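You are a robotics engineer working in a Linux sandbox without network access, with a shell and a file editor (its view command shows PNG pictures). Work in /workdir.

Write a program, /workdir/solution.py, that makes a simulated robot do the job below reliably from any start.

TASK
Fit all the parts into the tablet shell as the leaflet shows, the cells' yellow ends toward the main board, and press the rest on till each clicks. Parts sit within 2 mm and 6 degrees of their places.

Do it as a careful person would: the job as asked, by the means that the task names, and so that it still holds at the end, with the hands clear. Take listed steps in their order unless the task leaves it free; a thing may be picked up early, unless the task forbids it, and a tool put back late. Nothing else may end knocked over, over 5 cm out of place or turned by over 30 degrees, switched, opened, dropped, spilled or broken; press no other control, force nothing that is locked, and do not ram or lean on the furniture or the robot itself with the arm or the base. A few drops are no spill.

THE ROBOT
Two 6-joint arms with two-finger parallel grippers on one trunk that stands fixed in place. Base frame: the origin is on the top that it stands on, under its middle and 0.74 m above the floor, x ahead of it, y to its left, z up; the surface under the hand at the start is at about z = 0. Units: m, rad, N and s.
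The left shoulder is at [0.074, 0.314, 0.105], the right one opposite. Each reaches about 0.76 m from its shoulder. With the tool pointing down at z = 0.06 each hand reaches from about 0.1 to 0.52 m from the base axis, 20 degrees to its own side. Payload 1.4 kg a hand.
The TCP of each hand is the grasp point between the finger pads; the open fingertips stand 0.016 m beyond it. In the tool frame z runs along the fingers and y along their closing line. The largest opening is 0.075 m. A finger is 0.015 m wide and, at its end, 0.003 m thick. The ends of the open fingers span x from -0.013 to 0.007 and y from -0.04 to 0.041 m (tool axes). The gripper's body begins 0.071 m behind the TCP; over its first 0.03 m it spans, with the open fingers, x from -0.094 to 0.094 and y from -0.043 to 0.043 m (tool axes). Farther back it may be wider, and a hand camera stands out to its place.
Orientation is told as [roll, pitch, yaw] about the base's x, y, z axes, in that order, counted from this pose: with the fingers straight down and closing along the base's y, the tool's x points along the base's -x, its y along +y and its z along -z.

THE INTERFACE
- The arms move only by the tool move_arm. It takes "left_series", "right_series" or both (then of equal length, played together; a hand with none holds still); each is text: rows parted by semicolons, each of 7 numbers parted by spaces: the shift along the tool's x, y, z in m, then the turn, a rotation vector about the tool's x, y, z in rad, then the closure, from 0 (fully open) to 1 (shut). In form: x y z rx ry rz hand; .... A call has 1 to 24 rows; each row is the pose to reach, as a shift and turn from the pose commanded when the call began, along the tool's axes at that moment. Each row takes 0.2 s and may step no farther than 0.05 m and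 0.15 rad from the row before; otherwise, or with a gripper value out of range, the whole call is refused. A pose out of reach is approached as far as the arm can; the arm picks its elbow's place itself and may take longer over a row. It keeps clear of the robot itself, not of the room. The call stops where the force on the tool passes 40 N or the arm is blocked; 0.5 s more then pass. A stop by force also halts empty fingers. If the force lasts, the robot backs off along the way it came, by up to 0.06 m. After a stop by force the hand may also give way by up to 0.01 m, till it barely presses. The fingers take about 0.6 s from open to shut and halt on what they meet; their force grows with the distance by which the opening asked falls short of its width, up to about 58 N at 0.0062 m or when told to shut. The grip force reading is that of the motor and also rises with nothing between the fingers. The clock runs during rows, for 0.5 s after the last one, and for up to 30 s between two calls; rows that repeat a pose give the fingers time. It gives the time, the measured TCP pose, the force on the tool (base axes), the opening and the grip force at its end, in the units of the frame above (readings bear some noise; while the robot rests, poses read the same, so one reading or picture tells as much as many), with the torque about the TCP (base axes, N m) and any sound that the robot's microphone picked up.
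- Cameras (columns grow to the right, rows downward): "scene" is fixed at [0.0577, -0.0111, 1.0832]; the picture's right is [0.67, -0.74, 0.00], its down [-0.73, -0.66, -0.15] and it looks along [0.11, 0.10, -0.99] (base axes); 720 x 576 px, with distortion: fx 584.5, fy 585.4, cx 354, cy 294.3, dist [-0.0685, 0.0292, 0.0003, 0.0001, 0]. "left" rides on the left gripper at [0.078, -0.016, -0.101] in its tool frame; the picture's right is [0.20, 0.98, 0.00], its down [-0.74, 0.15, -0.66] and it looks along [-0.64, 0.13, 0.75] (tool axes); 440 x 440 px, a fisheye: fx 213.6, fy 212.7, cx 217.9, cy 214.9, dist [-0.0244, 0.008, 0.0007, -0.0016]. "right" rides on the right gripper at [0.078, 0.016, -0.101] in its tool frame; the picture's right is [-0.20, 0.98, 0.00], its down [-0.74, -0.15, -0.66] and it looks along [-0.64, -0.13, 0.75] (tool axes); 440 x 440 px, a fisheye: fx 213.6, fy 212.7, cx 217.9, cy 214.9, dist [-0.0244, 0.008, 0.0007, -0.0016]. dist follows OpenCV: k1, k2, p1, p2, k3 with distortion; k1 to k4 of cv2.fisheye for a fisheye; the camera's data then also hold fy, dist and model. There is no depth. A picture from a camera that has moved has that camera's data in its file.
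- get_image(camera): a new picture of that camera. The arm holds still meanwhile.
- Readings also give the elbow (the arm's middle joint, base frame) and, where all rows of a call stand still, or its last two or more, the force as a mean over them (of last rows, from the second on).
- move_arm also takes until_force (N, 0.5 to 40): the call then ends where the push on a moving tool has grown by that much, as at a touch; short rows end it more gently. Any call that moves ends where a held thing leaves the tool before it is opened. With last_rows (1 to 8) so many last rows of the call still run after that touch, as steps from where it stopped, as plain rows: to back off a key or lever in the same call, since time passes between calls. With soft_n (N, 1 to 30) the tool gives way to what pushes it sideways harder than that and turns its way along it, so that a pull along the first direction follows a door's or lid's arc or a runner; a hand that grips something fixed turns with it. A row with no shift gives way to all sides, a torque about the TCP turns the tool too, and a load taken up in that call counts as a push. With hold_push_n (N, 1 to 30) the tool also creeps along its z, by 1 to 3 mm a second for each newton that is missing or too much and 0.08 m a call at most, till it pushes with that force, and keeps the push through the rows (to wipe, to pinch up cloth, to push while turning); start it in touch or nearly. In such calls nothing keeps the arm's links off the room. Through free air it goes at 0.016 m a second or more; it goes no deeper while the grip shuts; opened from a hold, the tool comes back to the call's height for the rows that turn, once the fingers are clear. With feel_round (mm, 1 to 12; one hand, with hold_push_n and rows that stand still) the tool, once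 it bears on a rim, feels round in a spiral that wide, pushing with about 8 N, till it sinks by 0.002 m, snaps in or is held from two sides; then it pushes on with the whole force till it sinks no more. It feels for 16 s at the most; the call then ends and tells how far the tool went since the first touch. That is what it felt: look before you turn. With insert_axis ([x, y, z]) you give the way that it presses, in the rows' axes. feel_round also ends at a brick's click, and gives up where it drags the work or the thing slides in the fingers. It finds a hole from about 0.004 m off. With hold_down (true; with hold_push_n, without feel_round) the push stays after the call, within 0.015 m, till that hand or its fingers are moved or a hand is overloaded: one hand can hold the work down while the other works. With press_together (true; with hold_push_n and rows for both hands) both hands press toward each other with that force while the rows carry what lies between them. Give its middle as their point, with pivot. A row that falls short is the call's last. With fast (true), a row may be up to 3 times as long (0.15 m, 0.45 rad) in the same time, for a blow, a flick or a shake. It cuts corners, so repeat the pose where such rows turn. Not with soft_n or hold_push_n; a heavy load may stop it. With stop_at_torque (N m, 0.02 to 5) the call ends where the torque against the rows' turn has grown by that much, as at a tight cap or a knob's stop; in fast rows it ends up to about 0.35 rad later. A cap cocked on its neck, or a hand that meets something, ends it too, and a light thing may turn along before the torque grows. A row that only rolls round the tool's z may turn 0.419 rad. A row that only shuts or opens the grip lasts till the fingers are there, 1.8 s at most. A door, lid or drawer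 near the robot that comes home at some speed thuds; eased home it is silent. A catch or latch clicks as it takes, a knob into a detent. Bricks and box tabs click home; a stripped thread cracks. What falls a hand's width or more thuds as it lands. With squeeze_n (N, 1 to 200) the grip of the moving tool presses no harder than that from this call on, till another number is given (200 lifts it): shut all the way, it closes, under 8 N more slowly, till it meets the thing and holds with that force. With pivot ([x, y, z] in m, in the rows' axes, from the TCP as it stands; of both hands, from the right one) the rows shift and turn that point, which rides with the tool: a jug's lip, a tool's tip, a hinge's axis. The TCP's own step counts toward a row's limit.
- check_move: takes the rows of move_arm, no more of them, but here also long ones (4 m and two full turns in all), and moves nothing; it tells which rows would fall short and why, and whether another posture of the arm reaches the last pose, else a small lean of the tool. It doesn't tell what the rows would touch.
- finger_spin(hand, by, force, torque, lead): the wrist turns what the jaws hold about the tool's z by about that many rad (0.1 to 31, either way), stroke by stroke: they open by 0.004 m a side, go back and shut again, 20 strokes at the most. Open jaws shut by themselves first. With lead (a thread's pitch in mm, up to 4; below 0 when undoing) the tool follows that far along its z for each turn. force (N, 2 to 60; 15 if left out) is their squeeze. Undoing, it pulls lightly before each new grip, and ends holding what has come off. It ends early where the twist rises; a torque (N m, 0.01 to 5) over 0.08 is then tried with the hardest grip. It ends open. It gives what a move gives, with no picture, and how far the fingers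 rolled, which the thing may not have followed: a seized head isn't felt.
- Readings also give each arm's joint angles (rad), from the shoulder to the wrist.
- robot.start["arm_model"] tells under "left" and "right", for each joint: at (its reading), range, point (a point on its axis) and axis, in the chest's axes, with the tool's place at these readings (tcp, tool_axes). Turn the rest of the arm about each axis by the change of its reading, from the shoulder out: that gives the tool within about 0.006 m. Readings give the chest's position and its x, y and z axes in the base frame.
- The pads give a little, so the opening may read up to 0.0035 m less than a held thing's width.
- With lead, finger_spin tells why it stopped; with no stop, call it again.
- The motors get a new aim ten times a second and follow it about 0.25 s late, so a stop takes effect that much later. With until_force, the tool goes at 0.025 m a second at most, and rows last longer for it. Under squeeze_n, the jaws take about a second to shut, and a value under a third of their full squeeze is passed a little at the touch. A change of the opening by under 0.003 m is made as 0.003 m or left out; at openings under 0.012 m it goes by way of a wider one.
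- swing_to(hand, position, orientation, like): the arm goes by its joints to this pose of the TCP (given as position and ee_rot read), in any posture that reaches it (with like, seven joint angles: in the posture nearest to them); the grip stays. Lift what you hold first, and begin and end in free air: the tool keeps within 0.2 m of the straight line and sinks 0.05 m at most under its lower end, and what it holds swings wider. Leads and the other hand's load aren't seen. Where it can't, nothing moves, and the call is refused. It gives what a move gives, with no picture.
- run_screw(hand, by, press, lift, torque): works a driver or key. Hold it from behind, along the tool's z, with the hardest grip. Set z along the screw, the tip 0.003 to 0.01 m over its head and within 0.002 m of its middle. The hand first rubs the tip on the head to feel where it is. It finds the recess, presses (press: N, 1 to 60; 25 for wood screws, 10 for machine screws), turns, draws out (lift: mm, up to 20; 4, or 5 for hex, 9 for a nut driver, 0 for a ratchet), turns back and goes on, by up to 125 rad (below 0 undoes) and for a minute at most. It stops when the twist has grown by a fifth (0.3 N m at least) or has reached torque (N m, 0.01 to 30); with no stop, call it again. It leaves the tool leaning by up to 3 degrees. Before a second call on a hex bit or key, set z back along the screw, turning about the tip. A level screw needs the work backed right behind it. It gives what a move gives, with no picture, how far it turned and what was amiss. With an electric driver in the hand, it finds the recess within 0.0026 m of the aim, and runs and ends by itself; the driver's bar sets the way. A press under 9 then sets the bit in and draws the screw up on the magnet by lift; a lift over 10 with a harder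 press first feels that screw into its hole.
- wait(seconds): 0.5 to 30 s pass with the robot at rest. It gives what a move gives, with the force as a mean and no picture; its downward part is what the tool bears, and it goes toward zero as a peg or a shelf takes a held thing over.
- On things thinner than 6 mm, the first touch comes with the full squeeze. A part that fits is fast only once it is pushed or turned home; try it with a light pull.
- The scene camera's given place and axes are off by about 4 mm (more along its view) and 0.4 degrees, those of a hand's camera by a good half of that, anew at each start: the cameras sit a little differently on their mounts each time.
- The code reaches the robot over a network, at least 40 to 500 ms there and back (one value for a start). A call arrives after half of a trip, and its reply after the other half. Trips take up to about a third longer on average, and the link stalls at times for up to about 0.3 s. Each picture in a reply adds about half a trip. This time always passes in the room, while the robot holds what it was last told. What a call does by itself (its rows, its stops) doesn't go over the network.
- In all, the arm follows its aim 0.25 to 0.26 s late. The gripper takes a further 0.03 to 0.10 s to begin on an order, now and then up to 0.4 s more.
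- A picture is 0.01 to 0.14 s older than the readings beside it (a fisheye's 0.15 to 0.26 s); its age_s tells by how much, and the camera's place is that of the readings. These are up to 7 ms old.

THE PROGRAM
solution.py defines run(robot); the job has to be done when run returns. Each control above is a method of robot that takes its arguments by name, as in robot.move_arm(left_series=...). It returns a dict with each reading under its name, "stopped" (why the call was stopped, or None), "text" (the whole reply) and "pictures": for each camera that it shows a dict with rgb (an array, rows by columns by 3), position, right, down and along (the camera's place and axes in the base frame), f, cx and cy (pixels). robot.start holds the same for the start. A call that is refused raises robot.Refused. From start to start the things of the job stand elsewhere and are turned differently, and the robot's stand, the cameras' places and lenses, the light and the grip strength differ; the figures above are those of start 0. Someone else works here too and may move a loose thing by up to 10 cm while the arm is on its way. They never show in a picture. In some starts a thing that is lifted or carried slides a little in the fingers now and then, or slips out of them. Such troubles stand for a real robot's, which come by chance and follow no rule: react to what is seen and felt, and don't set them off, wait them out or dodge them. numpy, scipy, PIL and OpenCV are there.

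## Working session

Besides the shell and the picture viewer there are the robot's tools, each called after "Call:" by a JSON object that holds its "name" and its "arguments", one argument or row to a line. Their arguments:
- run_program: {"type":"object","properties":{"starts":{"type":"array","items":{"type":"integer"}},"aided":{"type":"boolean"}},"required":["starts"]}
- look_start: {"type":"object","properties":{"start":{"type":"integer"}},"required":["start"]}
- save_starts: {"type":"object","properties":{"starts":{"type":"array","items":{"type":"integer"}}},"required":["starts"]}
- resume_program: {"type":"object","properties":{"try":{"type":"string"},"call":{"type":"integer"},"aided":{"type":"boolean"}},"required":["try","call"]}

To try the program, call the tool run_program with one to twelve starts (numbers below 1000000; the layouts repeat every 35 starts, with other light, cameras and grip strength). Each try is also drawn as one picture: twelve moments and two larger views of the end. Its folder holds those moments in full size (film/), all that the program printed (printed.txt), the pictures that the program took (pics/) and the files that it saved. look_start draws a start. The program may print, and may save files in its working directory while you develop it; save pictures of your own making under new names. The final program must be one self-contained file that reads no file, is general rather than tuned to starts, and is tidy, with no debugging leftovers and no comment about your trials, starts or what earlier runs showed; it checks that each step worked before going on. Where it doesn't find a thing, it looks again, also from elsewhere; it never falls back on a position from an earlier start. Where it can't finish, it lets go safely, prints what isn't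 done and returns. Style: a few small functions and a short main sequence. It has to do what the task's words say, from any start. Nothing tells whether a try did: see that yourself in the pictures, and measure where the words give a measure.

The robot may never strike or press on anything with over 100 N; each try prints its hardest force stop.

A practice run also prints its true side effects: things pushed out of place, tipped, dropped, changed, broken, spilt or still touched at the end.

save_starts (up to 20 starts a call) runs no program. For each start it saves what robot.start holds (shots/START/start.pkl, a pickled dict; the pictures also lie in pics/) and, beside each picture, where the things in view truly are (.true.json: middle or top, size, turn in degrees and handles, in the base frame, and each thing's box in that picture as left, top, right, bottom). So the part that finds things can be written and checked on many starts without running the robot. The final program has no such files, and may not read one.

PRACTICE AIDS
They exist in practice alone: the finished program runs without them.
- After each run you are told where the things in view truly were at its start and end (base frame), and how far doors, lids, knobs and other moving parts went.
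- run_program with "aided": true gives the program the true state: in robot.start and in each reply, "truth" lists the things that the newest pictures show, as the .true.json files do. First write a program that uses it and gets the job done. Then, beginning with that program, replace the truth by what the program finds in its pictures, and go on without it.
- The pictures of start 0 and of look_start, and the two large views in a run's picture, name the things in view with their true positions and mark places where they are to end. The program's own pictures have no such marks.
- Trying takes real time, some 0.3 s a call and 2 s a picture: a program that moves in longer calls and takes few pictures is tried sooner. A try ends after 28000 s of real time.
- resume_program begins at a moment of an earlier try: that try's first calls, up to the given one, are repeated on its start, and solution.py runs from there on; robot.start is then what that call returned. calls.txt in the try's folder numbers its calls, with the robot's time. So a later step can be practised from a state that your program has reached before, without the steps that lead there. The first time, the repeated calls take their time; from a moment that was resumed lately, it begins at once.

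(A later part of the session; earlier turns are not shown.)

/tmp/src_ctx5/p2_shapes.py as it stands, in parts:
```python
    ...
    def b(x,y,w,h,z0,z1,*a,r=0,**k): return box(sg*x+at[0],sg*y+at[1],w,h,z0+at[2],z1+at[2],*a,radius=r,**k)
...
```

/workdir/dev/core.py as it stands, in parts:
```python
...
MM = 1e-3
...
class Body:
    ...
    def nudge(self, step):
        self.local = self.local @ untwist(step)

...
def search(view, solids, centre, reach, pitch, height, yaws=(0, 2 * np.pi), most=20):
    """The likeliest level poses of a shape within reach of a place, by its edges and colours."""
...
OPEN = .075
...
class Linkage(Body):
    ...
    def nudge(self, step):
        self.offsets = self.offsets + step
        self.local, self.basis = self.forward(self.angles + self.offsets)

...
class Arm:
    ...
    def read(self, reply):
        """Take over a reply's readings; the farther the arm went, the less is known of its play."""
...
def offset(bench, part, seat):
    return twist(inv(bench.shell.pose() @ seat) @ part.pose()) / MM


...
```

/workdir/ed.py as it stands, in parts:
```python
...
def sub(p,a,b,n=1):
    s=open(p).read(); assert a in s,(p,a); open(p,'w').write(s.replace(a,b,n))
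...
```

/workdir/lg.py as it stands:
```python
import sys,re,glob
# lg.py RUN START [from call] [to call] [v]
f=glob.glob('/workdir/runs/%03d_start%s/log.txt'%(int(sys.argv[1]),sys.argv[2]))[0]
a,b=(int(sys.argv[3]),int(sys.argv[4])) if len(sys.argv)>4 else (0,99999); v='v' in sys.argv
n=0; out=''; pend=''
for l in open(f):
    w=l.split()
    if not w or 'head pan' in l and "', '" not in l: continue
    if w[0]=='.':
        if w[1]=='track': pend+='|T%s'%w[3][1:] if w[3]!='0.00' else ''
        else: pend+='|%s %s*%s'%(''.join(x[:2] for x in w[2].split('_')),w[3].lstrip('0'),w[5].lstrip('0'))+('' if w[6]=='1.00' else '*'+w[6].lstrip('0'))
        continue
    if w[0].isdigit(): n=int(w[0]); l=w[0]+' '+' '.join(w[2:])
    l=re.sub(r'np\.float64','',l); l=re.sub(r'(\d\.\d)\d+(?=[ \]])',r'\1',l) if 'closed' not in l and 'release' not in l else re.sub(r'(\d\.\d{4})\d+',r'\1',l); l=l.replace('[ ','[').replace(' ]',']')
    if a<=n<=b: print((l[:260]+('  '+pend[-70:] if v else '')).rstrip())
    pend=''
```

```bash
cd /workdir && cat src/p8_job.py exp/main.py exp/common.py
```

```text
# ---------------------------------------------------------------- the job

AWKWARD = 12
NUDGED, SLID = [3, 3, 1.5, 60, 60, 100], [1.5, .5, 2, 60, 100, 30]


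def close_in(bench, arm, part, goal, tolerance, tries):
    """Move and look till the tool, or the part that it holds, is where the goal wants it; false if it won't get there."""
    held = part.parent is arm.tool
    for attempt in range(tries + 4):
        if not arm.go(goal()):
            return False
        part.loosen([.03, .03, .1, 3, 3, 3] if held else [.15, .15, .1, 3, 3, 3])
        seen = bench.look(arm, part, SLID if held else None, blind=held and part.name in SHINY)
        point = part.local if held else np.eye(4)
        miss = twist(inv(goal() @ point) @ arm.tool.pose() @ point) / MM
        note('   miss', miss, '%.2f' % seen)  # dev
        if 0 <= seen < part.faint / 4 and not held:
            return False
        if seen >= 0 and (abs(miss) < np.array(tolerance) * (1 + attempt / 10 + (attempt >= tries) / 2)).all():
            return True
    return False


def approach(bench, part):
    """Bring a hand over a part and choose a way to take it as it is seen from there; None if it is not there."""
    for _ in range(4):
        way, before = plan(bench, part), part.pose()
        if not way.arm:
            break
        way.arm.opening = min(OPEN, way.width + .02)
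        way.arm.travel(raised(before @ way.grip, .045))
        part.loosen([1, 1, .2, 10, 10, 25])
        seen = bench.look(way.arm, part, [8, 8, 2, 80, 80, 150], 1)
        if seen < part.faint / (3 if part.parent in bench.trays and not part.failed else 1):
            return None
        if norm(twist(inv(before) @ part.pose()) / [.006, .006, .002, .06, .06, .1]) < 1.5:
            break
    return way


def clasp(bench, part, way):
    """Close the fingers; tells where the part sits between them, seen while it still lies at its known height."""
    arm, closing = way.arm, way.grip[:3, 1]
    if way.shallow:
        arm.go(part.pose() @ way.grip)
        arm.push(min(22, 5 + 5 * len(part.failed)))
    arm.grip(0)
    off = twist(inv(part.pose()) @ arm.tool.pose() @ inv(way.grip))
    note('   closed', arm.width, off * 1e3, 'plan z %.1f' % (way.grip[2, 3] * 1e3), arm.force)  # dev
    if abs(arm.width - way.width) > .003:
        arm.grip(min(OPEN, way.width + 2 * GAP))
        return None
    part.nudge(np.r_[closing * (closing @ off[:3]), 0, 0, off[5]])
    along, across = abs(closing[1::-1]).round(), abs(closing[:2]).round()
    part.loosen([*.25 + 4 * across, .05, 8, 8, 80])
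    bench.world.tie(part, arm.tool, part.seen_from(arm.tool), [*.1 + 99 * along, 99, 999, 999, 999 if part.name == 'motor' else 6])
    bench.look(arm, part, rough=1)
    note('   clasp', twist(way.grip @ part.seen_from(arm.tool)) * 1e3)  # dev
    return part.seen_from(arm.tool)


def descend(bench, part, way, pose, gap=GAP, tolerance=(2, 1.5, 1.3)):
    """Bring the open fingers down to where they are to shut, given the pose to take the part at."""
    arm, above = way.arm, lambda height: lambda: raised(pose() @ way.grip, height)
    arm.grip(min(OPEN, way.width + 2 * gap + .001))
    return (close_in(bench, arm, part, above(.011), [1.3, 1.3, 3, 40, 40, 40], 4)
            and close_in(bench, arm, part, above(.003 * way.shallow), np.r_[tolerance, 60, 60, 40] + np.eye(6)[2] * way.shallow, 4))


def tucked(bench, part):
    """The shift that draws a part out from under the shell's edge; zero if it is free."""
    ticks = np.linspace(-1, 1, 21)
    x, y, z = apply(part.seen_from(bench.shell), part.corners.max(0) * list(itertools.product(ticks, ticks, [0]))).T
    depth = np.where((abs(x) < .125) & (z < .014), .085 - abs(y), 0).max()
    return bench.shell.pose()[:3, 1] * np.sign(y.mean()) * (depth + .004) * (depth > 0)


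def pick(bench, part, way):
    """Take a part and lift it; false unless it is in the fingers."""
    if not descend(bench, part, way, part.pose):
        return False
    arm, held, aside = way.arm, clasp(bench, part, way), tucked(bench, part)
    if held is not None and aside.any():
        note('   tucked', aside * 1e3)  # dev
        arm.shift(aside + (0, 0, .005), (.2, .5, .8, 1, 1))
    if way.shallow or aside.any():
        arm.ease()
    else:
        arm.go(raised(arm.tool.pose(), .035), 4)
    if held is not None and holds(way):
        part.put(arm.tool, held, [.15, .15, .5, 25, 25, 10])
    return part.parent is arm.tool


def place(bench, part, way):
    """Carry the held part to just over its target; false if it doesn't get there."""
    arm, target = way.arm, lambda: bench.shell.pose() @ way.target
    above = lambda height: lambda: raised(target() @ inv(part.local), height)
    if not arm.travel(above(.03)()) or not holds(way):
        return False
    seen = bench.look(arm, part, SLID, 1)
    height = release_height(bench, part, target(), inv(part.local), way.width)
    note('   in hand', twist(way.grip @ part.local) * 1e3, 'release', height, '%.2f' % seen)  # dev
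    slack = 3 if not way.target[2, 3] else .35 if part.name == 'cell' else .5
    return (close_in(bench, arm, part, above(height + .005), [2, 2, 3, 60, 60, 60], 2) and
            close_in(bench, arm, part, above(height), [slack, slack, 1.2, 40, 40, slack / part.radius], 10))


def holds(way):
    return way.arm.width > way.width - .003


def lower(bench, part, way):
    """Bring a held part straight down till it is just clear of what lies below."""
    arm, others = way.arm, bench.known(part)
    footprint, height = bench.ground(part, part.pose(), 1)
    room = min(*apply(part.pose(), footprint)[:, 2] - height, finger_room(arm.tool.pose(), way.width, .002, others))
    arm.go(raised(arm.tool.pose(), min(0, .004 - room)), 4)


def release(bench, part, way):
    """Open as wide as there is room, come clear and see where the part lies; false if it is not seen."""
    arm, tool = way.arm, way.arm.tool.pose()
    note('   drop', holds(way) and offset(bench, part, way.target))  # dev
    gaps = [gap for gap in (.006, .004, .003) if finger_room(tool, way.width, gap, bench.known(part)) > 0
            and finger_room(tool, way.width + 2 * gap, 0, [part]) > -MM]
    if holds(way) and norm(offset(bench, part, way.target)[:2]) < 5:
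        pose = part.seen_from(bench.shell)
        part.put(bench.shell, flat(*pose[:2, 3], way.target[2, 3] + MM, heading(pose)), [1, 1, 1, 25, 25, 25])
    else:
        bench.settle(part)
    arm.grip(min(OPEN, way.width + 2 * max(gaps, default=.002)))
    arm.go(raised(arm.tool.pose(), .022))
    return bench.look(arm, part, NUDGED, 1) > part.faint / 2


def touch(bench, part, spot, wanted=lambda: True):
    """Set shut fingertips on a spot of a part if that is still wanted after a look; gives their arm if they got there."""
    point = lambda: apply(part.pose(), [*np.array(spot) * MM, .01])
    arm, turn = pressing(bench, point() - [0, 0, .007])
    if arm is None:
        return None

    def above(height=.0035):
        pose = flat(*point()) @ turn
        return raised(pose, height - finger_room(pose, 0, 0, bench.known()))

    arm.opening = 0
    arm.travel(above(.025))
    arm.grip(0)
    part.loosen([.5, .5, .2, 5, 5, 15])
    bench.look(arm, part, NUDGED if part.seat is None else None, 1)
    note('   laid', offset(bench, part, min(free_seats(bench, part), key=lambda seat: norm(offset(bench, part, seat)[:2]))))  # dev
    if wanted() and close_in(bench, arm, part, above, [1.2, 1.2, 1.7, 90, 90, 90], 5):
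        arm.go(above(0))
        return arm


def drag(bench, part):
    """Slide a part under the fingertips to where it is easier to take; false if that can't be done."""
    shift = better_place(bench, part)
    arm = shift is not None and touch(bench, part, (0, 0))
    if arm:
        note('   drag', shift * 1e3)  # dev
        arm.push(5)
        arm.push(5, shift)
        arm.ease()
        part.put(None, flat(*shift) @ part.pose(), [4, 4, 2, 50, 50, 100])
    return bool(arm)


def carry(bench, part):
    """Take a part to its seat or a place to regrip it; false if it is then not seen."""
    way = approach(bench, part)
    if not way:
        part.decoys.append(part.place())
        return False
    part.last = part.place()
    if way.cost > AWKWARD and drag(bench, part):
        return True
    if not way.arm:
        part.decoys.append(part.place())
        return False
    if not pick(bench, part, way):
        part.failed.append(way.mark)
        way.arm.go(raised(part.pose() @ way.grip, .03))
        part.loosen([2, 2, .5, 30, 30, 60])
        return True
    if not any(place(bench, part, way) for _ in range(3) if holds(way)) and holds(way):
        lower(bench, part, way)
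    part.last = part.place()
    return release(bench, part, way)


def offset(bench, part, seat):
    return twist(inv(bench.shell.pose() @ seat) @ part.pose()) / MM


def seat_near(bench, part, within=6):
    """The seat that a part lies squarely in, within so many mm, if any."""
    for seat in free_seats(bench, part):
        off = offset(bench, part, seat)
        if norm(off[:2]) < within and (abs(off[5]) < 80 or part.name == 'motor'):
            return seat


def centre(bench, part, seat):
    """Shift a part that lies beside its seat by narrowing the fingers to its width over the seat; false if they can't."""
    off, home = offset(bench, part, seat)[:3] * (MM, MM, 0), lambda: raised(bench.shell.pose() @ seat, MM / 2)
    gap = .0025 + max(.0016, abs(off).max())
    poses, widths, shallow, marks, costs = grips(bench, part, home(), gap, .002)
    across = abs(poses[:, :3, 1] @ off)
    useful = (across > min(.0008, .6 * norm(off))) & (costs < 9) & (widths / 2 + across < OPEN / 2 - MM)
    arm, k = choose(bench, home() @ poses, np.where(useful, costs - 2000 * across, np.inf))
    if arm is None:
        return False
    way = Way(0, arm, poses[k], widths[k], shallow[k], marks[k], seat)
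    note('   centre', off * 1e3, arm.side, way.mark, way.shallow)  # dev
    arm.opening = opening = min(OPEN, way.width + 2 * gap + .001)
    arm.travel(raised(home() @ way.grip, .025))
    if bench.look(arm, part, NUDGED, 1) and descend(bench, part, way, home, gap, (1.5, .5, .7)):
        if way.shallow:
            arm.go(home() @ way.grip)
            arm.push(3)
        arm.grip(way.width, 6)
        note('   squeezed', arm.width, twist(inv(home() @ way.grip) @ arm.tool.pose()) * 1e3)  # dev
        arm.grip(opening)
        closing = way.grip[:3, 1]
        part.nudge(np.r_[-closing * (closing @ off), 0, 0, 0])
    arm.ease()
    part.loosen([1, 1, .7, 30, 30, 20])
    seen = bench.look(arm, part, NUDGED, 1)
    note('   centred', offset(bench, part, seat), seen)  # dev
    return seen != 0


def press(bench, part, spot):
    """Press a spot of a part that lies in its seat, ever harder, till it clicks."""
    arm, heard = touch(bench, part, spot, lambda: seat_near(bench, part, 1.8) is not None), len(bench.sounds)
    if arm is None:
        return
    for force in (13, 22, 30, 30):
        if 'snap' in bench.sounds[heard:] or not arm.push(force):
            break
        note('   press', spot, force, arm.force, bench.sounds[heard:])  # dev
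    arm.ease()
    if 'snap' not in bench.sounds[heard:]:
        part.loosen([.7, .7, .7, 20, 20, 20])
        bench.look(arm, part, NUDGED, 1)


def fitted(bench, part, heard):
    """True if a part is in a seat: a cell lying flat in it, anything else having clicked since so many sounds."""
    seat = seat_near(bench, part)
    if seat is not None and part.name == 'cell':
        return (abs(offset(bench, part, seat)) < [.9, .9, 1.2, 20, 20, 25]).all()
    return seat is not None and bench.sounds[heard:][-1:] == ['snap']


def fasten(bench, part, heard):
    """If a part lies at a seat, get it home; true if it is then fitted."""
    note('   lies', offset(bench, part, min(free_seats(bench, part), key=lambda seat: norm(offset(bench, part, seat)[:2]))))  # dev
    spots, presses = itertools.cycle(PRESS.get(part.name, [(0, 0)])), 0
    for _ in range(6):
        seat = seat_near(bench, part)
        if seat is None or fitted(bench, part, heard):
            break
        miss = norm(offset(bench, part, seat)[:2])
        if (part.name == 'cell' or presses > 1 or miss > 1.1 - .4 * presses) and centre(bench, part, seat):
            presses = 0
        elif miss < 1.6 and part.name != 'cell' and presses < 3:
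            press(bench, part, next(spots))
            presses += 1
        else:
            break
    if not fitted(bench, part, heard):
        return False
    part.seat = seat_near(bench, part)
    part.put(bench.shell, part.seat, [.3, .3, .2, 3, 3, 8])
    bench.look(next(arm for arm in bench.arms if not arm.parked), part, rough=1)
    note('   DONE', part.name, offset(bench, part, part.seat))  # dev
    return True


def fit_in(bench, part):
    """Get one part into a seat, however often it has to be found and taken again."""
    part.last, heard = part.place(), len(bench.sounds)
    for attempt in range(15):
        note('PART', part.name, attempt)  # dev
        if not carry(bench, part):
            part.found = False
            bench.seek([part], part.last, NEARBY)
        if fasten(bench, part, heard):
            return
    raise Unfinished(f'the {part.name} does not stay in its seat')


def secure(bench, last):
    """Press again, nearest first, as long as a part that has clicked is heard to have come loose."""
    latched = [part for part in bench.parts if part.seat is not None and part.name != 'cell']
    loose = lambda: bench.sounds.count('snap') - bench.sounds.count('pop') < len(latched)
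    for part in sorted(latched, key=lambda part: norm(part.place() - last.place())):
        if loose():
            note('SECURE', part.name)  # dev
            press(bench, part, PRESS.get(part.name, [(0, 0)])[0])
    if loose():
        raise Unfinished('a part has come loose')


def assemble(bench):
    for name in SEATS:
        for part in sorted((part for part in bench.parts if part.name == name), key=lambda part: -part.place()[2]):
            fit_in(bench, part)
            secure(bench, part)


def run(robot):
    bench = Bench(robot)
    try:
        bench.survey()
        assemble(bench)
    except Unfinished as trouble:
        print(f'Stopped, as {trouble}. Not fitted:', ', '.join(part.name for part in bench.parts if part.seat is None))
    for arm in bench.arms:
        arm.park(True)
import pickle,traceback,os
np.set_printoptions(precision=2,suppress=True,linewidth=220)
class Logged:
    def __init__(s,robot): s.robot=robot; s.start=robot.start; s.Refused=robot.Refused; s.calls=[]; s.t=0; s.fits=[]; s.out=open('log.txt','w',buffering=1)
    def __getattr__(s,name):
        def call(**k):
            try: r=getattr(s.robot,name)(**k)
            except s.Refused as e: s.calls.append((name,k,str(e))); raise
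            s.t=r.get('t',s.t); s.calls.append((name,k,{a:b for a,b in r.items() if a!='pictures'}))
            for p in r.get('pictures',{}).values(): p['call']=len(s.calls)
            x=[l for l in r['text'].split('\n') if l and not l.startswith(('left_','right_','chest','t:','taken')) and 'joints allow' not in l and 'went since' not in l and l!='heard: snap' and not l.startswith(('every row','stops so far','head pan','hardest press'))]
            if x: note('   !',name,str(x)[:300])
            return r
        return call
def note(*a): print('%4d %4d'%(len(LOG.calls),LOG.t),*a,file=LOG.out)
def record(what,view,sk,name,*a):
    if sk is None: return
    LOG.fits.append((what,{k:v for k,v in view.picture.items() if k!='rgb'},view.camera.gain,view.camera.pose(),name,a,[(getattr(b,'name','finger'),b.slot.start,b.pose(),getattr(b.parent,'name',None if b.parent is None else 'tool'),b.local) for b in sk.bodies]))
    LOG.last=LOG.__dict__.get('last',[]); print('            .',what,str(name).replace(' ','_'),*['%.2f'%x if abs(x)<1.01 else '%.0f'%x for x in a],file=LOG.out)
job=run
def run(robot):
    global LOG; LOG=Logged(robot)
    try: job(LOG)
    except Exception: note(traceback.format_exc())
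    finally: note('END cpu',time.process_time()); pickle.dump((LOG.calls,LOG.fits),open('log.pkl','wb'))
import pickle,time,sys
np.set_printoptions(precision=2,suppress=True,linewidth=220)
class Logged:
    def __init__(s,robot): s.robot=robot; s.start=robot.start; s.Refused=robot.Refused; s.log=[]; s.tag=None
    def __getattr__(s,name):
        def call(**k):
            r=getattr(s.robot,name)(**k); s.log.append((name,k,r,s.tag)); return r
        return call
    def dump(s): pickle.dump((s.start,s.log),open('log.pkl','wb'))
def tool_at(x,y,z,yaw=0,pitch=0): return flat(x,y,z,yaw)@frame(turn=(0,pitch,0))@DOWN
def run(robot):
    robot=Logged(robot)
    try: experiment(robot)
    finally: robot.dump()
```

```bash
cd /workdir && cat src/p2_shapes.py && cat ed.py && cat ls.py
```

```text
# ---------------------------------------------------------------- shapes (mm), as the leaflet shows them

ALU, PATCH, BLACK, DARK = (130, 130, 137, 35), (88, 88, 93, 12), (38, 38, 40, 10), (55, 54, 54, 12)
WHITE, PAPER, STEEL, MESH = (180, 183, 183, 15), (205, 203, 195, 20), (150, 148, 145, 60), (115, 112, 112, 25)
GOLD, BLUE, GREEN, YELLOW = (190, 160, 70, 40), (35, 50, 100, 20), (35, 85, 55, 18), (205, 160, 45, 20)
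FILM, COPPER, ORANGE, RUBBER = (190, 110, 40, 20), (170, 85, 40, 35), (215, 105, 40, 20), (45, 44, 43, 10)
RIM, VENT = (190, 190, 190, 60), (110, 110, 110, 50)
BOTH = -1, 1

# In the leaflet's order: the places in the shell, whose x runs to the right and y toward the main board.
SEATS = {
    'main board': [(0, 48, 19.3)],
    'charging board': [(0, -67, 18)],
    'cell': [(-40, -14, 18), (40, -14, 18)],
    'motor': [(-99, 0, 18)],
    'large camera': [(-70, 50, 18)],
    'small camera': [(70, 50, 18)],
    'speaker': [(99 * s, 48 * t, 18) for s in BOTH for t in BOTH],
    'long can': [(-24, 54, 21.9)],
    'short can': [(22, 54, 21.9)],
    'long ribbon': [(0, -13.3, 22.9)],
    'short ribbon': [(-40, 25.4, 22.9), (40, 25.4, 22.9)],
    'spreader': [(-3, 54, 23.9)],
}

# The pedestals of the two trays, with the turn (degrees) of what lies on each.
STANDS = {
    'left tray': [('cell', -42, 75, 0), ('cell', 42, 75, 0), *[('speaker', x, -15, 0) for x in (-66, -22, 22, 66)],
                  ('motor', -50, -85, 0), ('large camera', 0, -85, 0), ('small camera', 50, -85, 0)],
    'right tray': [('main board', -22, 92, 0), ('spreader', -25, 38, 0), ('long can', 5, -12, 0),
                   ('short can', -55, -12, 0), ('charging board', -48, -80.5, 180), ('short ribbon', 18, -80.5, 0),
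                   ('short ribbon', 62, -80.5, 0), ('long ribbon', 66, 55, 0)],
}
STREWN = 'main board', 'cell'
SHINY = 'motor', 'large camera', 'small camera', 'long can', 'short can'
SYMMETRY = {'motor': 40, 'large camera': 4, 'small camera': 4, 'main board': 1, 'charging board': 1, 'cell': 1}


def socket(x, y, width, length, bottom, top):
    return [box(x, y, width, length, bottom, top, BLACK), box(x, y, 9.24, 2.08, top, top + .05, GOLD)]


def fence(x, width):
    return [box(x, 5.9, width, 16, 1.36, 2.79, STEEL), box(x, 5.9, width - 4.4, 11.6, 2.79, 2.84, BLACK)]


def lens(width, bottom, top):
    return box(0, 0, width, width, bottom, top, BLACK, BLACK, width / 2)


def plate(y, width, length, top):
    """Polished steel with a bright rim; its sides mirror the ground and don't show."""
    low, high = outline(width, length) + (0, y), outline(width - 1, length - 1) + (0, y)
    return Solid(np.c_[low, [top - .8] * 4], np.c_[high, [top] * 4], STEEL, RIM, 't')


def can(width):
    return [plate(0, width, 16, 2), *[box(s * width / 4, 4 * t, 1.3, 1.3, 2, 2.02, VENT) for s in BOTH for t in BOTH]]


def ribbon(length):
    return [box(0, 0, 10, length - 13, .3, .7, FILM), *[plate(s * (length - 8) / 2, 12, 8, 2) for s in BOTH]]


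SHAPES = {
    'main board': [box(0, 0, 104, 32, 0, 1.36, GREEN), *fence(-24, 30), *fence(22, 22),
                   *[solid for x in (-40, 0, 40) for solid in socket(x, -11.58, 11.77, 5.49, 1.36, 3.78)]],
    'charging board': [box(0, 0, 44, 16, 0, 1.84, BLUE), box(0, -4.5, 8.98, 6.79, 1.84, 4.79, STEEL),
                       *[box(17.93 * s, 0, 6.22, 11.2, 1.84, 4.42, DARK) for s in BOTH],
                       *socket(0, 3.97, 11.78, 5.1, 1.84, 5)],
    'cell': [box(0, 0, 55, 66, 0, 4.87, STEEL, STEEL, edges='b'), box(0, -4.05, 53.97, 56.3, 4.87, 4.92, DARK, DARK),
             box(0, 28.16, 53.54, 8.48, 4.87, 4.97, YELLOW, YELLOW), box(0, -19.48, 53.97, 8.26, 4.87, 4.97, PAPER, PAPER)],
    'motor': [box(0, 0, 12, 12, 0, 4.55, GOLD, radius=6), box(0, 0, 4.99, 4.99, 4.55, 4.85, BLACK, radius=2.495)],
    'large camera': [box(0, 0, 15, 15, 0, 6.08, STEEL, STEEL, edges='t'), lens(11.21, 6.08, 7.59)],
    'small camera': [box(0, 0, 11, 11, 0, 5.04, STEEL, STEEL, edges='t'), lens(7.82, 5.04, 6.66)],
    'speaker': [box(0, 0, 20, 34, 0, 5.52, DARK, BLACK), box(0, 0, 14.4, 20.5, 5.52, 5.57, MESH)],
    'long can': can(30),
    'short can': can(22),
    'long ribbon': ribbon(108),
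    'short ribbon': ribbon(30),
    'spreader': [box(0, 0, 80, 18, 0, 1.1, COPPER)],
}

# Where a part can be gripped: x, y, quarter turns of the hand, width, top of the gripped sides, lowest fingertip.
HANDLES = {
    'main board': [(x, -11.6, quarter, width, 3.8, 1.4) for x in (0, -40, 40) for quarter, width in enumerate((5.5, 11.8))]
                  + [(x, 0, 0, 32, 1.3, -9) for x in (0, -21, 21)],
    'charging board': [(0, 0, 0, 16, 1.5, -9), (0, 4, 1, 11.8, 5, 1.9), (-9, 0, 0, 16, 1.5, -9), (9, 0, 0, 16, 1.5, -9)],
    'cell': [handle for s in (0, -12, 12) for handle in ((s, 0, 0, 66, 4.8, -9), (0, s, 1, 55, 4.8, -9))],
    'motor': [(0, 0, quarter, 12, 4, 0) for quarter in (0, 1)],
    'large camera': [(0, 0, quarter, 15, 5, 0) for quarter in (0, 1)],
    'small camera': [(0, 0, quarter, 11, 4.5, 0) for quarter in (0, 1)],
    'speaker': [(0, 0, 0, 34, 5.5, -9), (0, 0, 1, 20, 5.5, -9)],
    'long can': [(0, 0, 0, 16, 1.7, -9), (0, 0, 1, 30, 1.7, -9)],
    'short can': [(0, 0, 0, 16, 1.7, -9), (0, 0, 1, 22, 1.7, -9)],
    'long ribbon': [(0, y, 1, 10, .7, -9) for y in (0, -22, 22)] + [(0, 50 * s, 1, 12, 2, -9) for s in BOTH],
    'short ribbon': [(0, 0, 1, 10, .7, -9), (0, 0, 0, 30, 2, -9), (0, -11, 1, 12, 2, -9), (0, 11, 1, 12, 2, -9)],
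    'spreader': [(x, 0, 0, 18, 1, -9) for x in (0, -16, 16)],
}
PRESS = {'main board': [(0, 0), (-44, 4), (44, 4)], 'charging board': [(-9, 0), (9, 0)],
         'long ribbon': [(0, 0), (0, 20), (0, -20)], 'short ribbon': [(0, 0), (0, 4)], 'spreader': [(0, 0), (-16, 0), (16, 0)]}


def extent(name):
    return np.concatenate([solid.corners for solid in SHAPES[name]]).max(0)[:2] / MM


def guides(name, x, y):
    """The mark on the shell's floor under a part, and the angles at its corners."""
    half = extent(name).round(1)
    (a, b), (along, across), top = half + .35, np.minimum(7, .6 * half), 21.1 if name == 'main board' else 20
    solids = [box(x, y, *(2 * half - 2), 18, 18.05, PATCH)]
    for s, t in itertools.product(BOTH, BOTH):
        solids += [box(x + s * (a + .75 - along / 2), y + t * (b + .75), along + 1.5, 1.5, 18, top, BLACK, BLACK, edges='t'),
                   box(x + s * (a + .75), y + t * (b - across / 2), 1.5, across, 18, top, BLACK, BLACK, edges='t')]
    return solids


def shell_shape():
    solids = [box(0, 0, 275, 139, 0, 10, DARK, edges='t'), box(0, 0, 244, 164, 16, 18, ALU, radius=10, edges='')]
    for s in BOTH:
        solids += [box(120.75 * s, 0, 2.5, 144, 16, 21.6, ALU, edges='t'), box(0, 80.75 * s, 224, 2.5, 16, 21.6, ALU, edges='t')]
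        solids += [box(128 * s, 45 * t, 12, 30, 10, 20, ORANGE, edges='t') for t in BOTH]
    solids += [box(x, 48, 8, 28, 18, 19.3, ALU) for x in (-44, 0, 44)]
    return solids + [solid for name in SEATS for x, y, z in SEATS[name] if z < 20 for solid in guides(name, x, y)]


def tray_shape(stands):
    return [box(0, 0, 170, 236, 0, 5.21, WHITE, radius=6.36, edges='t'),
            *[box(x, y, *(2 * extent(name).round(1) - 6), 5.21, 12, WHITE) for name, x, y, _ in stands]]


def finger_shape(side):
    cuts = [(-5.3, 5.35, .3, 2.75, -.8), (-16.7, 5.45, .2, 5.05, -13.9), (-30.1, 5.7, 1.1, 7.5, -28.2), (-42.4, 5.9, 4.2, 28.5, -78.8)]
    rings = [np.c_[outline(x1 - x0, y1 - y0) + ((x0 + x1) / 2, side * (y0 + y1) / 2), [z] * 4] for x0, x1, y0, y1, z in cuts]
    shape = [Solid(low, high, RUBBER, RUBBER, edges) for high, low, edges in zip(rings, rings[1:], ('tv', 'v', 'v'))]
    for solid in shape:
        solid.face[:] = 0
    shape[-1].edges[:, 0] = shape[-1].edges.mean(1)
    return shape


SHAPES.update({name: tray_shape(stands) for name, stands in STANDS.items()}, shell=shell_shape())
G='/workdir/src/p1_geometry.py'; S='/workdir/src/p2_shapes.py'; W='/workdir/src/p3_belief.py'; V='/workdir/src/p4_vision.py'; F='/workdir/src/p4b_search.py'
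A='/workdir/src/p5_arm.py'; B='/workdir/src/p6_bench.py'; P='/workdir/src/p7_plan.py'; J='/workdir/src/p8_job.py'
def sub(p,a,b,n=1):
    s=open(p).read(); assert a in s,(p,a); open(p,'w').write(s.replace(a,b,n))
def between(p,a,b,new):
    s=open(p).read(); i=s.index(a); j=s.index(b,i) if b else len(s); open(p,'w').write(s[:i]+new+s[j:])
import sys,glob,re
# ls.py RUN [START...] : one line per attempt
for f in sorted(glob.glob('/workdir/runs/%03d_start*/log.txt'%int(sys.argv[1]))):
    s=f.split('start')[1].split('/')[0]
    if len(sys.argv)>2 and s not in sys.argv[2:]: continue
    out=[]; cur=''
    for l in open(f):
        w=l.split()
        if len(w)<3 or not w[0].isdigit():
            if 'Error' in l: out.append(l.strip()[:100])
            continue
        k=w[2]
        if 'head pan' in l and l.count("', '")==0 and l.count('", ')==0: continue
        if k=='PART':
            if cur: out.append(cur)
            cur='%s:%s'%(w[0],''.join(x[:2] for x in w[3:-1]))
        elif k=='plan': cur+=' '+w[4][0].upper()+w[3].split('.')[0]
        elif k=='closed': cur+=' c'
        elif k=='drop': cur+=' LOST' if 'False' in l else 'd'
        elif k=='press': cur+='P' if 'snap' in l else 'p'
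        elif k=='centre': cur+='s'
        elif k=='tucked': cur+='t'
        elif k=='drag': cur+=' DRAG'
        elif k=='bare': cur+=' b'
        elif k=='DONE': cur+='+'
        elif k=='found' and cur: cur+=' f'
        elif k in('moved','SECURE'): cur+=' '+k
        elif k=='!': cur+=' !'+('left' if 'left the tool' in l else 'lean' if 'leant' in l or 'blocked' in l else 'chk' if 'check_move' in l else 'reach' if 'out of reach' in l else 'pop' if 'pop' in l else 'thud' if 'thud' in l else 'force' if 'force' in l else l.split('[')[1][:30])
        elif k=='late': cur+='~'
        elif k=='END': cur+=' END'+w[0]
    out.append(cur)
    out=[re.sub(r'( [LR]\d+ !chk){3,}',lambda m:' chk*%d'%m.group(0).count('!'),o) for o in out]
    print(s,'|',' | '.join(o for o in out if not re.search(r':\w+ [LR][0-6] c~?t?d~?p{0,3}P?\+$',o))[:1100])
```

```bash
cd /workdir && cat > /tmp/e.py <<'EOF'
from ed import *
sub(J,'''def centre(bench, part, seat):
    """Shift a part that lies beside its seat by narrowing the fingers to its width over the seat; false if they can't."""
''','''def astray(bench, part, seat):
    """How far a part's shift and its turn each take it from a seat, in mm."""
    off = offset(bench, part, seat)
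    return norm(off[:2]), .6 * abs(off[5]) * part.radius * (part.name != 'motor')


def centre(bench, part, seat):
    """Square a part that lies beside its seat by narrowing the fingers to its width over the seat; false if they can't."""
''')
sub(J,'''    gap = .0025 + max(.0016, abs(off).max())
''','''    gap, (shifted, turned) = .0025 + max(.0016, abs(off).max()), astray(bench, part, seat)
''')
sub(J,'''    useful = (across > min(.0008, .6 * norm(off))) & (costs < 9) & (widths / 2 + across < OPEN / 2 - MM)
''','''    useful = ((across > .55 * norm(off)) | (turned > shifted)) & (costs < 9) & (widths / 2 + across < OPEN / 2 - MM)
''')
sub(J,'''        part.nudge(np.r_[-closing * (closing @ off), 0, 0, 0])
''','''        part.nudge(np.r_[-closing * (closing @ off), 0, 0, -offset(bench, part, seat)[5] * MM / 2])
''')
sub(J,'''        miss = norm(offset(bench, part, seat)[:2])
''','''        miss = max(astray(bench, part, seat))
''')
EOF
python3 /tmp/e.py && cat > build.py <<'EOF'
import sys,glob,re,ast
core=''.join(open(f).read() for f in sorted(glob.glob('/workdir/src/p*.py')))
open('/workdir/dev/core.py','w').write(core)
if sys.argv[1:]==['final']:
    final=''.join(l for l in core.splitlines(True) if not l.rstrip().endswith('# dev'))
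    ast.parse(final); assert not re.search(r'\b(note|record)\(',final)
    open('/workdir/solution.py','w').write(final)
elif len(sys.argv)>1:
    open('/workdir/solution.py','w').write(core+'\n\n'+''.join(open(f).read() for f in sys.argv[1:]))
EOF
python3 build.py final && wc solution.py && python3 build.py exp/main.py && grep -n "def nudge" -A6 src/p3_belief.py
```

```text
 1678 11089 84557 solution.py
63:    def nudge(self, step):
64-        self.local = self.local @ untwist(step)
65-
66-    def pose(self):
67-        return self.parent.pose() @ self.local if self.parent else self.local
68-
69-    def seen_from(self, other):
```

Call:
{"name": "run_program", "arguments": {
  "starts": [285,286,287,294,297,298],
  "aided": true
}}

```text
start 285: the program ran to its end; ended at 859 s after 860 calls; force stops 0; side effects: none; picture: runs/030_start285/film.png
truly, at the start (base frame, m): battery cell middle [0.384, -0.037, 0.005], turned -31.0 degrees; battery cell middle [0.483, -0.129, 0.002], turned -32.0 degrees; main board middle [0.136, -0.611, 0.002], turned 101.0 degrees; short ribbon middle [0.275, -0.703, 0.013], turned -88.0 degrees; short ribbon middle [0.276, -0.747, 0.013], turned -88.0 degrees; speaker box middle [0.26, -0.044, 0.015], turned -107.0 degrees; speaker box middle [0.246, -0.086, 0.015], turned -107.0 degrees; speaker box middle [0.233, -0.128, 0.015], turned -107.0 degrees; speaker box middle [0.22, -0.17, 0.015], turned -107.0 degrees; large camera middle [0.173, -0.086, 0.015], turned -107.0 degrees; small camera middle [0.158, -0.134, 0.015], turned -107.0 degrees; vibration motor middle [0.188, -0.038, 0.014], turned -107.0 degrees; charging board middle [0.273, -0.637, 0.014], turned 92.0 degrees; long ribbon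 middle [0.411, -0.746, 0.013], turned -88.0 degrees; long shield can middle [0.342, -0.687, 0.013], turned -88.0 degrees; short shield can middle [0.34, -0.627, 0.013], turned -88.0 degrees
truly, at the end (base frame, m): battery cell middle [0.301, -0.37, 0.02], turned -90.0 degrees; battery cell middle [0.301, -0.45, 0.02], turned -90.0 degrees; main board middle [0.363, -0.41, 0.021], turned -90.0 degrees; short ribbon middle [0.34, -0.45, 0.024], turned -90.0 degrees; short ribbon middle [0.34, -0.37, 0.024], turned -90.0 degrees; speaker box middle [0.267, -0.311, 0.021], turned -90.0 degrees; speaker box middle [0.363, -0.311, 0.021], turned -91.0 degrees; large camera middle [0.365, -0.34, 0.021], turned -90.0 degrees; vibration motor middle [0.315, -0.311, 0.02], turned -90.0 degrees; charging board middle [0.248, -0.41, 0.02], turned -90.0 degrees; long ribbon middle [0.302, -0.41, 0.024], turned -90.0 degrees; copper heat spreader middle [0.369, -0.407, 0.024], turned -90.0 degrees

start 286: the program ran to its end; ended at 813 s after 728 calls; force stops 0; side effects: none; picture: runs/030_start286/film.png
truly, at the start (base frame, m): battery cell middle [0.229, -0.008, 0.002], turned 104.0 degrees; battery cell middle [-0.044, -0.344, 0.002], turned -174.0 degrees; main board middle [0.054, -0.45, 0.002], turned 142.0 degrees; short ribbon middle [0.063, -0.713, 0.013], turned -98.0 degrees; short ribbon middle [0.057, -0.757, 0.013], turned -98.0 degrees; speaker box middle [0.22, -0.089, 0.015], turned -90.0 degrees; speaker box middle [0.22, -0.133, 0.015], turned -90.0 degrees; speaker box middle [0.22, -0.177, 0.015], turned -90.0 degrees; speaker box middle [0.22, -0.221, 0.015], turned -90.0 degrees; large camera middle [0.15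, -0.155, 0.015], turned -90.0 degrees; small camera middle [0.15, -0.205, 0.015], turned -90.0 degrees; vibration motor middle [0.15, -0.105, 0.014], turned -90.0 degrees; charging board middle [0.072, -0.647, 0.014], turned 82.0 degrees; long ribbon middle [0.191, -0.778, 0.013], turned -98.0 degrees; long shield can middle [0.132, -0.709, 0.013], turned -98.0 degrees; short shield can middle [0.14, -0.65, 0.013], turned -98.0 degrees
truly, at the end (base frame, m): battery cell middle [0.201, -0.45, 0.02], turned -90.0 degrees; battery cell middle [0.201, -0.37, 0.02], turned -90.0 degrees; main board middle [0.263, -0.41, 0.021], turned -90.0 degrees; short ribbon middle [0.063, -0.713, 0.013], turned -98.0 degrees; short ribbon middle [0.057, -0.757, 0.013], turned -98.0 degrees; speaker box middle [0.263, -0.311, 0.021], turned -90.0 degrees; speaker box middle [0.142, -0.249, 0.006], turned -171.0 degrees; large camera middle [0.265, -0.34, 0.021], turned -89.0 degrees; small camera middle [0.265, -0.48, 0.02], turned -90.0 degrees; vibration motor middle [0.215, -0.311, 0.02], turned -73.0 degrees; long ribbon middle [0.191, -0.778, 0.013], turned -98.0 degrees; long shield can middle [0.132, -0.709, 0.013], turned -98.0 degrees; short shield can middle [0.14, -0.65, 0.013], turned -98.0 degrees; leaflet middle [0.451, -0.491, 0.133], turned -93.0 degrees
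Stopped, as the speaker does not stay in its seat. Not fitted: speaker, spreader, long can, short can, short ribbon, short ribbon, long ribbon

start 287: the program ran to its end; ended at 966 s after 852 calls; force stops 0; side effects: none; picture: runs/030_start287/film.png
truly, at the start (base frame, m): battery cell middle [0.423, -0.077, 0.006], turned 64.0 degrees; battery cell middle [0.214, -0.029, 0.006], turned 174.0 degrees; main board middle [0.358, -0.387, 0.014], turned 86.0 degrees; short ribbon middle [0.216, -0.373, 0.013], turned -90.0 degrees; short ribbon middle [0.216, -0.417, 0.013], turned -90.0 degrees; speaker box middle [0.241, 0.247, 0.015], turned -69.0 degrees; speaker box middle [0.257, 0.206, 0.015], turned -69.0 degrees; speaker box middle [0.272, 0.165, 0.015], turned -69.0 degrees; speaker box middle [0.287, 0.123, 0.015], turned -69.0 degrees; large camera middle [0.199, 0.161, 0.015], turned -69.0 degrees; small camera middle [0.216, 0.114, 0.015], turned -69.0 degrees; vibration motor middle [0.181, 0.207, 0.014], turned -69.0 degrees; charging board middle [0.215, -0.307, 0.014], turned 90.0 degrees; long ribbon middle [0.351, -0.421, 0.013], turned -90.0 degrees; long shield can middle [0.284, -0.36, 0.013], turned -90.0 degrees; short shield can middle [0.283, -0.3, 0.013], turned -90.0 degrees
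truly, at the end (base frame, m): battery cell middle [0.301, -0.15, 0.02], turned -90.0 degrees; battery cell middle [0.301, -0.07, 0.02], turned -90.0 degrees; main board middle [0.363, -0.11, 0.021], turned -90.0 degrees; speaker box middle [0.267, -0.209, 0.021], turned -90.0 degrees; speaker box middle [0.363, -0.209, 0.021], turned -90.0 degrees; small camera middle [0.365, -0.18, 0.02], turned -90.0 degrees; charging board middle [0.248, -0.11, 0.02], turned -90.0 degrees; long ribbon middle [0.302, -0.11, 0.024], turned -90.0 degrees; long shield can middle [0.369, -0.086, 0.023], turned -90.0 degrees; short shield can middle [0.369, -0.132, 0.023], turned -90.0 degrees; copper heat spreader middle [0.369, -0.107, 0.024], turned -90.0 degrees; leaflet middle [0.589, -0.185, 0.133], turned -90.0 degrees

start 294: the program ran to its end; ended at 861 s after 827 calls; force stops 0; side effects: none; picture: runs/030_start294/film.png
truly, at the start (base frame, m): battery cell middle [0.264, 0.034, 0.002], turned -11.0 degrees; battery cell middle [0.144, -0.072, 0.005], turned -12.0 degrees; main board middle [0.095, -0.445, 0.002], turned 56.0 degrees; short ribbon middle [0.106, -0.655, 0.013], turned -94.0 degrees; short ribbon middle [0.102, -0.699, 0.013], turned -94.0 degrees; speaker box middle [0.278, -0.046, 0.015], turned -91.0 degrees; speaker box middle [0.277, -0.09, 0.015], turned -91.0 degrees; speaker box middle [0.277, -0.134, 0.015], turned -91.0 degrees; speaker box middle [0.277, -0.178, 0.015], turned -91.0 degrees; large camera middle [0.207, -0.111, 0.015], turned -91.0 degrees; small camera middle [0.207, -0.161, 0.015], turned -91.0 degrees; vibration motor middle [0.208, -0.061, 0.014], turned -91.0 degrees; charging board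 middle [0.11, -0.59, 0.014], turned 86.0 degrees; long ribbon middle [0.237, -0.713, 0.013], turned -94.0 degrees; long shield can middle [0.174, -0.647, 0.013], turned -94.0 degrees; short shield can middle [0.178, -0.587, 0.013], turned -94.0 degrees
truly, at the end (base frame, m): battery cell middle [0.251, -0.32, 0.02], turned -90.0 degrees; battery cell middle [0.251, -0.4, 0.02], turned -90.0 degrees; main board middle [0.313, -0.36, 0.021], turned -90.0 degrees; short ribbon middle [0.291, -0.4, 0.024], turned -90.0 degrees; short ribbon middle [0.29, -0.32, 0.024], turned -89.0 degrees; speaker box middle [0.313, -0.459, 0.021], turned -90.0 degrees; speaker box middle [0.217, -0.459, 0.021], turned -91.0 degrees; large camera middle [0.315, -0.29, 0.021], turned -90.0 degrees; small camera middle [0.315, -0.43, 0.02], turned -90.0 degrees; charging board middle [0.198, -0.36, 0.02], turned -90.0 degrees; long ribbon middle [0.252, -0.36, 0.024], turned -89.0 degrees; copper heat spreader middle [0.319, -0.357, 0.024], turned -88.0 degrees; leaflet middle [0.52, -0.446, 0.133], turned -81.0 degrees

start 297: the program ran to its end; ended at 739 s after 709 calls; force stops 0; side effects: none; picture: runs/030_start297/film.png
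truly, at the start (base frame, m): battery cell middle [0.159, -0.017, 0.005], turned -107.0 degrees; battery cell middle [0.372, -0.396, 0.006], turned -106.0 degrees; main board middle [0.076, -0.698, 0.005], turned -177.0 degrees; short ribbon middle [0.147, -0.69, 0.006], turned -62.0 degrees; short ribbon middle [0.141, -0.713, 0.013], turned -88.0 degrees; speaker box middle [0.277, -0.052, 0.015], turned -90.0 degrees; speaker box middle [0.277, -0.096, 0.015], turned -90.0 degrees; speaker box middle [0.278, -0.14, 0.015], turned -90.0 degrees; speaker box middle [0.278, -0.184, 0.015], turned -90.0 degrees; large camera middle [0.207, -0.118, 0.015], turned -90.0 degrees; small camera middle [0.208, -0.168, 0.015], turned -90.0 degrees; vibration motor middle [0.207, -0.068, 0.014], turned -90.0 degrees; charging board middle [0.137, -0.603, 0.014], turned 92.0 degrees; long ribbon middle [0.276, -0.711, 0.013], turned -88.0 degrees; long shield can middle [0.207, -0.653, 0.013], turned -88.0 degrees; short shield can middle [0.204, -0.593, 0.013], turned -88.0 degrees
truly, at the end (base frame, m): battery cell middle [0.251, -0.32, 0.02], turned -90.0 degrees; main board middle [0.313, -0.36, 0.021], turned -90.0 degrees; short ribbon middle [0.29, -0.32, 0.024], turned -90.0 degrees; speaker box middle [0.217, -0.261, 0.021], turned -90.0 degrees; speaker box middle [0.217, -0.459, 0.021], turned -90.0 degrees; speaker box middle [0.313, -0.261, 0.021], turned -90.0 degrees; large camera middle [0.315, -0.29, 0.021], turned -90.0 degrees; vibration motor middle [0.265, -0.261, 0.02], turned -92.0 degrees; charging board middle [0.198, -0.36, 0.02], turned -89.0 degrees; long ribbon middle [0.252, -0.36, 0.024], turned -89.0 degrees; copper heat spreader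 middle [0.319, -0.357, 0.024], turned -88.0 degrees

start 298: the program ran to its end; ended at 763 s after 682 calls; force stops 0; side effects: none; picture: runs/030_start298/film.png
truly, at the start (base frame, m): battery cell middle [0.441, -0.304, 0.002], turned 142.0 degrees; battery cell middle [0.189, -0.27, 0.002], turned 158.0 degrees; main board middle [0.151, -0.41, 0.002], turned 148.0 degrees; short ribbon middle [0.214, -0.597, 0.013], turned -100.0 degrees; short ribbon middle [0.207, -0.64, 0.013], turned -100.0 degrees; speaker box middle [0.17, -0.011, 0.015], turned -61.0 degrees; speaker box middle [0.191, -0.05, 0.015], turned -61.0 degrees; speaker box middle [0.212, -0.088, 0.015], turned -61.0 degrees; speaker box middle [0.234, -0.127, 0.015], turned -61.0 degrees; large camera middle [0.14, -0.103, 0.015], turned -61.0 degrees; small camera middle [0.165, -0.147, 0.015], turned -61.0 degrees; vibration motor middle [0.116, -0.059, 0.014], turned -61.0 degrees; charging board middle [0.225, -0.532, 0.014], turned 80.0 degrees; long ribbon middle [0.339, -0.667, 0.013], turned -100.0 degrees; long shield can middle [0.283, -0.595, 0.013], turned -100.0 degrees; short shield can middle [0.294, -0.536, 0.013], turned -100.0 degrees
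truly, at the end (base frame, m): battery cell middle [0.301, -0.27, 0.02], turned -90.0 degrees; speaker box middle [0.363, -0.211, 0.021], turned -90.0 degrees; speaker box middle [0.267, -0.211, 0.021], turned -90.0 degrees; speaker box middle [0.267, -0.409, 0.021], turned -89.0 degrees; speaker box middle [0.363, -0.409, 0.021], turned -90.0 degrees; large camera middle [0.365, -0.24, 0.021], turned -90.0 degrees; vibration motor middle [0.315, -0.211, 0.02], turned -90.0 degrees
```

```bash
cd /workdir && python3 ls.py 30
```

```text
285 | 7:mabo R2 R2 cdpP+ | 325:sp R1 c | 343:sp R2 R4 cdspP+ | 588:lori R8 R8 | 600:lori R8 | 610:lori R7 c | 637:lori R7 cdpppp | 816:sp R3 cdP+ END860
286 | 104:ce R7 cd+ | 374:sp chk*3 R13 cd !lean !chk !leanpppps b b bpppp bs b b bpppp bs b b | 475:sp chk*29 R43 b f R23 !chk R27 !chk R28 f | 522:sp chk*8 f | 533:sp chk*16 f | 566:sp R29 !chk f | 570:sp f | 585:sp chk*6 !chk f | 605:sp chk*5 !lean f | 617:sp chk*6 f | 635:sp chk*4 !chk f | 646:sp chk*5 !chk !chk f | 683:sp chk*3 f | 717:sp f | 720:sp f | 723:sp f END728
287 | 95:chbo R6 cd | 460:sp L5 cdspP+ | 812:sp R2 cdP+ END852
294 | 18:mabo R2 !chk R3 c !left LOST | 531:shri R1 cdssssss | 652:shri R2 c !popdP+ SECUREpppp SECUREpP | 721:shri R1 cdssP+ | 791:sp R2 cdP+ END827
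297 | 52:chbo R2 cd !reachpP+ | 569:shri R2 R1 R1 cdpP+ | 635:sp R2 cd | 668:sp R3 cdP+ END709
298 | 15:mabo R4 !chk R4 cdpP+ | 580:shri R1 cd | 644:sp R2 cdP+ END682
```

```bash
cd /workdir && python3 lg.py 30 286 368 480 | cut -c1-230 | head -120
```

```text
368 miss [-0.3 -0.1 -1.0 -0.4 -0.9 4.2] 0.92
370 press (0, 0) 13 [0.4 0. 12.2] []
371 press (0, 0) 22 [-0.5 2.3 20.9] ['snap']
374 DONE speaker [0.1 0.1 0.0 -0.3 0.0 -0.7]
374 PART speaker 0
374 plan 9.4 right lean 0.3 (1, 0, np.True_) False [-99. -48. 18.]
376 ! check_move ["right hand would fall short: row 4 (row 4: the arm would meet the robot's body; short by 0.0 m and 0.0 rad; no clear posture reaches the last pose from here; it does with the tool turned by [-0.175, 0.192, 0.0] 
376 plan 10.7 right lean 0.2 (1, 0, np.True_) False [-99. -48. 18.]
378 ! check_move ["right hand would fall short: row 3, 4 (row 3: the arm would meet the robot's body; short by 0.0 m and 0.0 rad; no clear posture reaches the last pose from here; it does with the tool turned by [0.017, 0.262, 0.0
378 plan 12.1 right lean 0.1 (1, 0, np.False_) False [-99. -48. 18.]
380 ! check_move ["right hand would fall short: row 3, 4 (row 3: the arm would meet the robot's body; short by 0.0 m and 0.0 rad; no clear posture reaches the last pose from here; it does with the tool turned by [-0.349, 0.384, 0.
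380 plan 13.0 right lean 0.3 (0, 0, np.True_) False [-99. -48. 18.]
388 miss [-1.1 0.5 0.4 0.1 -0.4 -0.2] 0.99
390 miss [-1.6 -1.3 1.4 13.9 -4.6 4.3] 0.90
392 miss [1.3 0.4 -0.1 -6.7 -2.1 -3.1] 0.97
393 closed 0.0335 [-1.96 0.15 0.57 7.34 -0.76 -1.86] plan z 1.8 [-0.3 -0.3 0.1]
394 clasp [1.3 -0.0 -0.6 -1.2 1.7 -0.1]
397 in hand [1.32 -0.1 -0.8 6.55 4.42 -1.37] release 0.0033 0.88
399 miss [-0.4 0.2 0.0 0.3 1.6 -3.0] 0.88
401 miss [0.0 0.6 0.8 1.9 3.8 -2.5] 0.88
403 miss [0.4 0.4 0.4 4.2 -0.9 -2.2] 0.85
403 drop [0.4 0.3 3.7 4.2 -0.9 -2.2]
405 ! move_arm ["stopped in row 1 (right hand): the arm was blocked (arm near the robot's body); the commanded pose is now the measured one"]
407 lies [0.4 -0.5 0.9 2.9 8.3 -0.8]
408 ! check_move ["right hand would fall short: row 1 (row 1: the arm would meet the robot's body; short by 0.0 m and 0.0 rad; another posture of the arm reaches the last pose)"]
409 ! move_arm ["right hand out of reach, approached as far as the arm can: row 1 (row 1: the arm would meet the robot's body; short by 0.0 m and 0.0 rad)", "stopped in row 1 (right hand): the arm was blocked (arm near the robot's
412 laid [0.5 -0.1 0.7 4.3 9.3 -8.2]
414 miss [-2.7 -0.5 0.2 -0.1 -11.7 0.2] 0.35
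416 miss [-1.1 -0.4 0.1 3.2 -1.2 0.7] 0.43
418 press (0, 0) 13 [2.6 -3.4 13.3] []
419 press (0, 0) 22 [5.2 -4.2 22.] []
420 press (0, 0) 30 [5.3 -10.2 30.3] []
421 press (0, 0) 30 [5.6 -10.9 32.2] []
426 centre [0.5 -0.7 -0.] right (0, 0, np.True_) False
428 bare 0.5684426229508197
431 bare 0.5378181818181818
431 centred [0.5 -0.7 -0.4 -16.4 -2.2 19.1] 0
435 bare 0.5567647627020413
435 laid [0.5 -0.7 -0.4 -16.4 -2.2 19.1]
437 miss [2.6 -1.1 -0.7 1.0 -1.6 -0.6] 0.53
439 miss [0.6 0.9 0.2 -0.3 -1.3 -0.2] 0.59
441 press (0, 0) 13 [2.6 -2.7 12.6] []
442 press (0, 0) 22 [5.3 -4.7 20.3] []
443 press (0, 0) 30 [5.8 -9.6 31.] []
444 press (0, 0) 30 [7.3 -9.6 31.6] []
448 bare 0.512411614262073
449 centre [0.8 1.2 -0.] right (0, 0, np.True_) False
451 bare 0.5120901639344262
454 bare 0.5792727272727273
454 centred [0.8 1.2 -1.8 -20.3 30.3 17.6] 0
458 bare 0.49175199089874855
458 laid [0.8 1.2 -1.8 -20.3 30.3 17.6]
460 miss [0.8 0.6 -0.1 1.2 -3.2 1.2] 0.53
462 press (0, 0) 13 [2.6 -2.6 12.4] []
463 press (0, 0) 22 [4.9 -4.9 21.7] []
464 press (0, 0) 30 [7.4 -9.3 30.] []
465 press (0, 0) 30 [6.3 -8.7 30.2] []
469 bare 0.4529109589041096
470 centre [0.7 1.2 -0.] right (0, 0, np.True_) False
472 bare 0.47315257841573627
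475 bare 0.5508157461457865
475 centred [0.7 1.2 -2.4 -9.6 49.9 7.1] 0
475 PART speaker 1
475 plan 24.7 right lean 0.0 (1, 0, np.False_) True [-99. -48. 18.]
476 ! check_move ["right hand would fall short: row 3, 4 (row 3: the arm would meet the robot's body; short by 0.0 m and 0.2 rad; no clear posture reaches the last pose from here; it does with the tool turned by [-0.349, 0.384, 0.
476 plan 25.6 right lean -0.4 (1, 0, np.False_) True [-99. -48. 18.]
477 ! check_move ["right hand would fall short: row 2, 3, 4, 5, 6 (row 2: the arm would meet the robot's body; short by 0.0 m and 0.1 rad; no clear posture reaches the last pose from here)"]
477 plan 25.9 right lean -0.3 (1, 0, np.False_) True [-99. -48. 18.]
478 ! check_move ["right hand would fall short: row 2, 3, 4, 5, 6 (row 2: the arm would meet the robot's body; short by 0.0 m and 0.1 rad; no clear posture reaches the last pose from here)"]
478 plan 26.5 right lean 0.3 (0, 0, np.True_) True [-99. -48. 18.]
480 ! check_move ["right hand would fall short: row 1 (row 1: the arm would meet the robot's body; short by 0.0 m and 0.0 rad; no clear posture reaches the last pose from here; it does with the tool turned by [0.017, 0.262, 0.0] r
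480 plan 27.2 right lean -0.3 (1, 0, np.False_) True [-99. -48. 18.]
```

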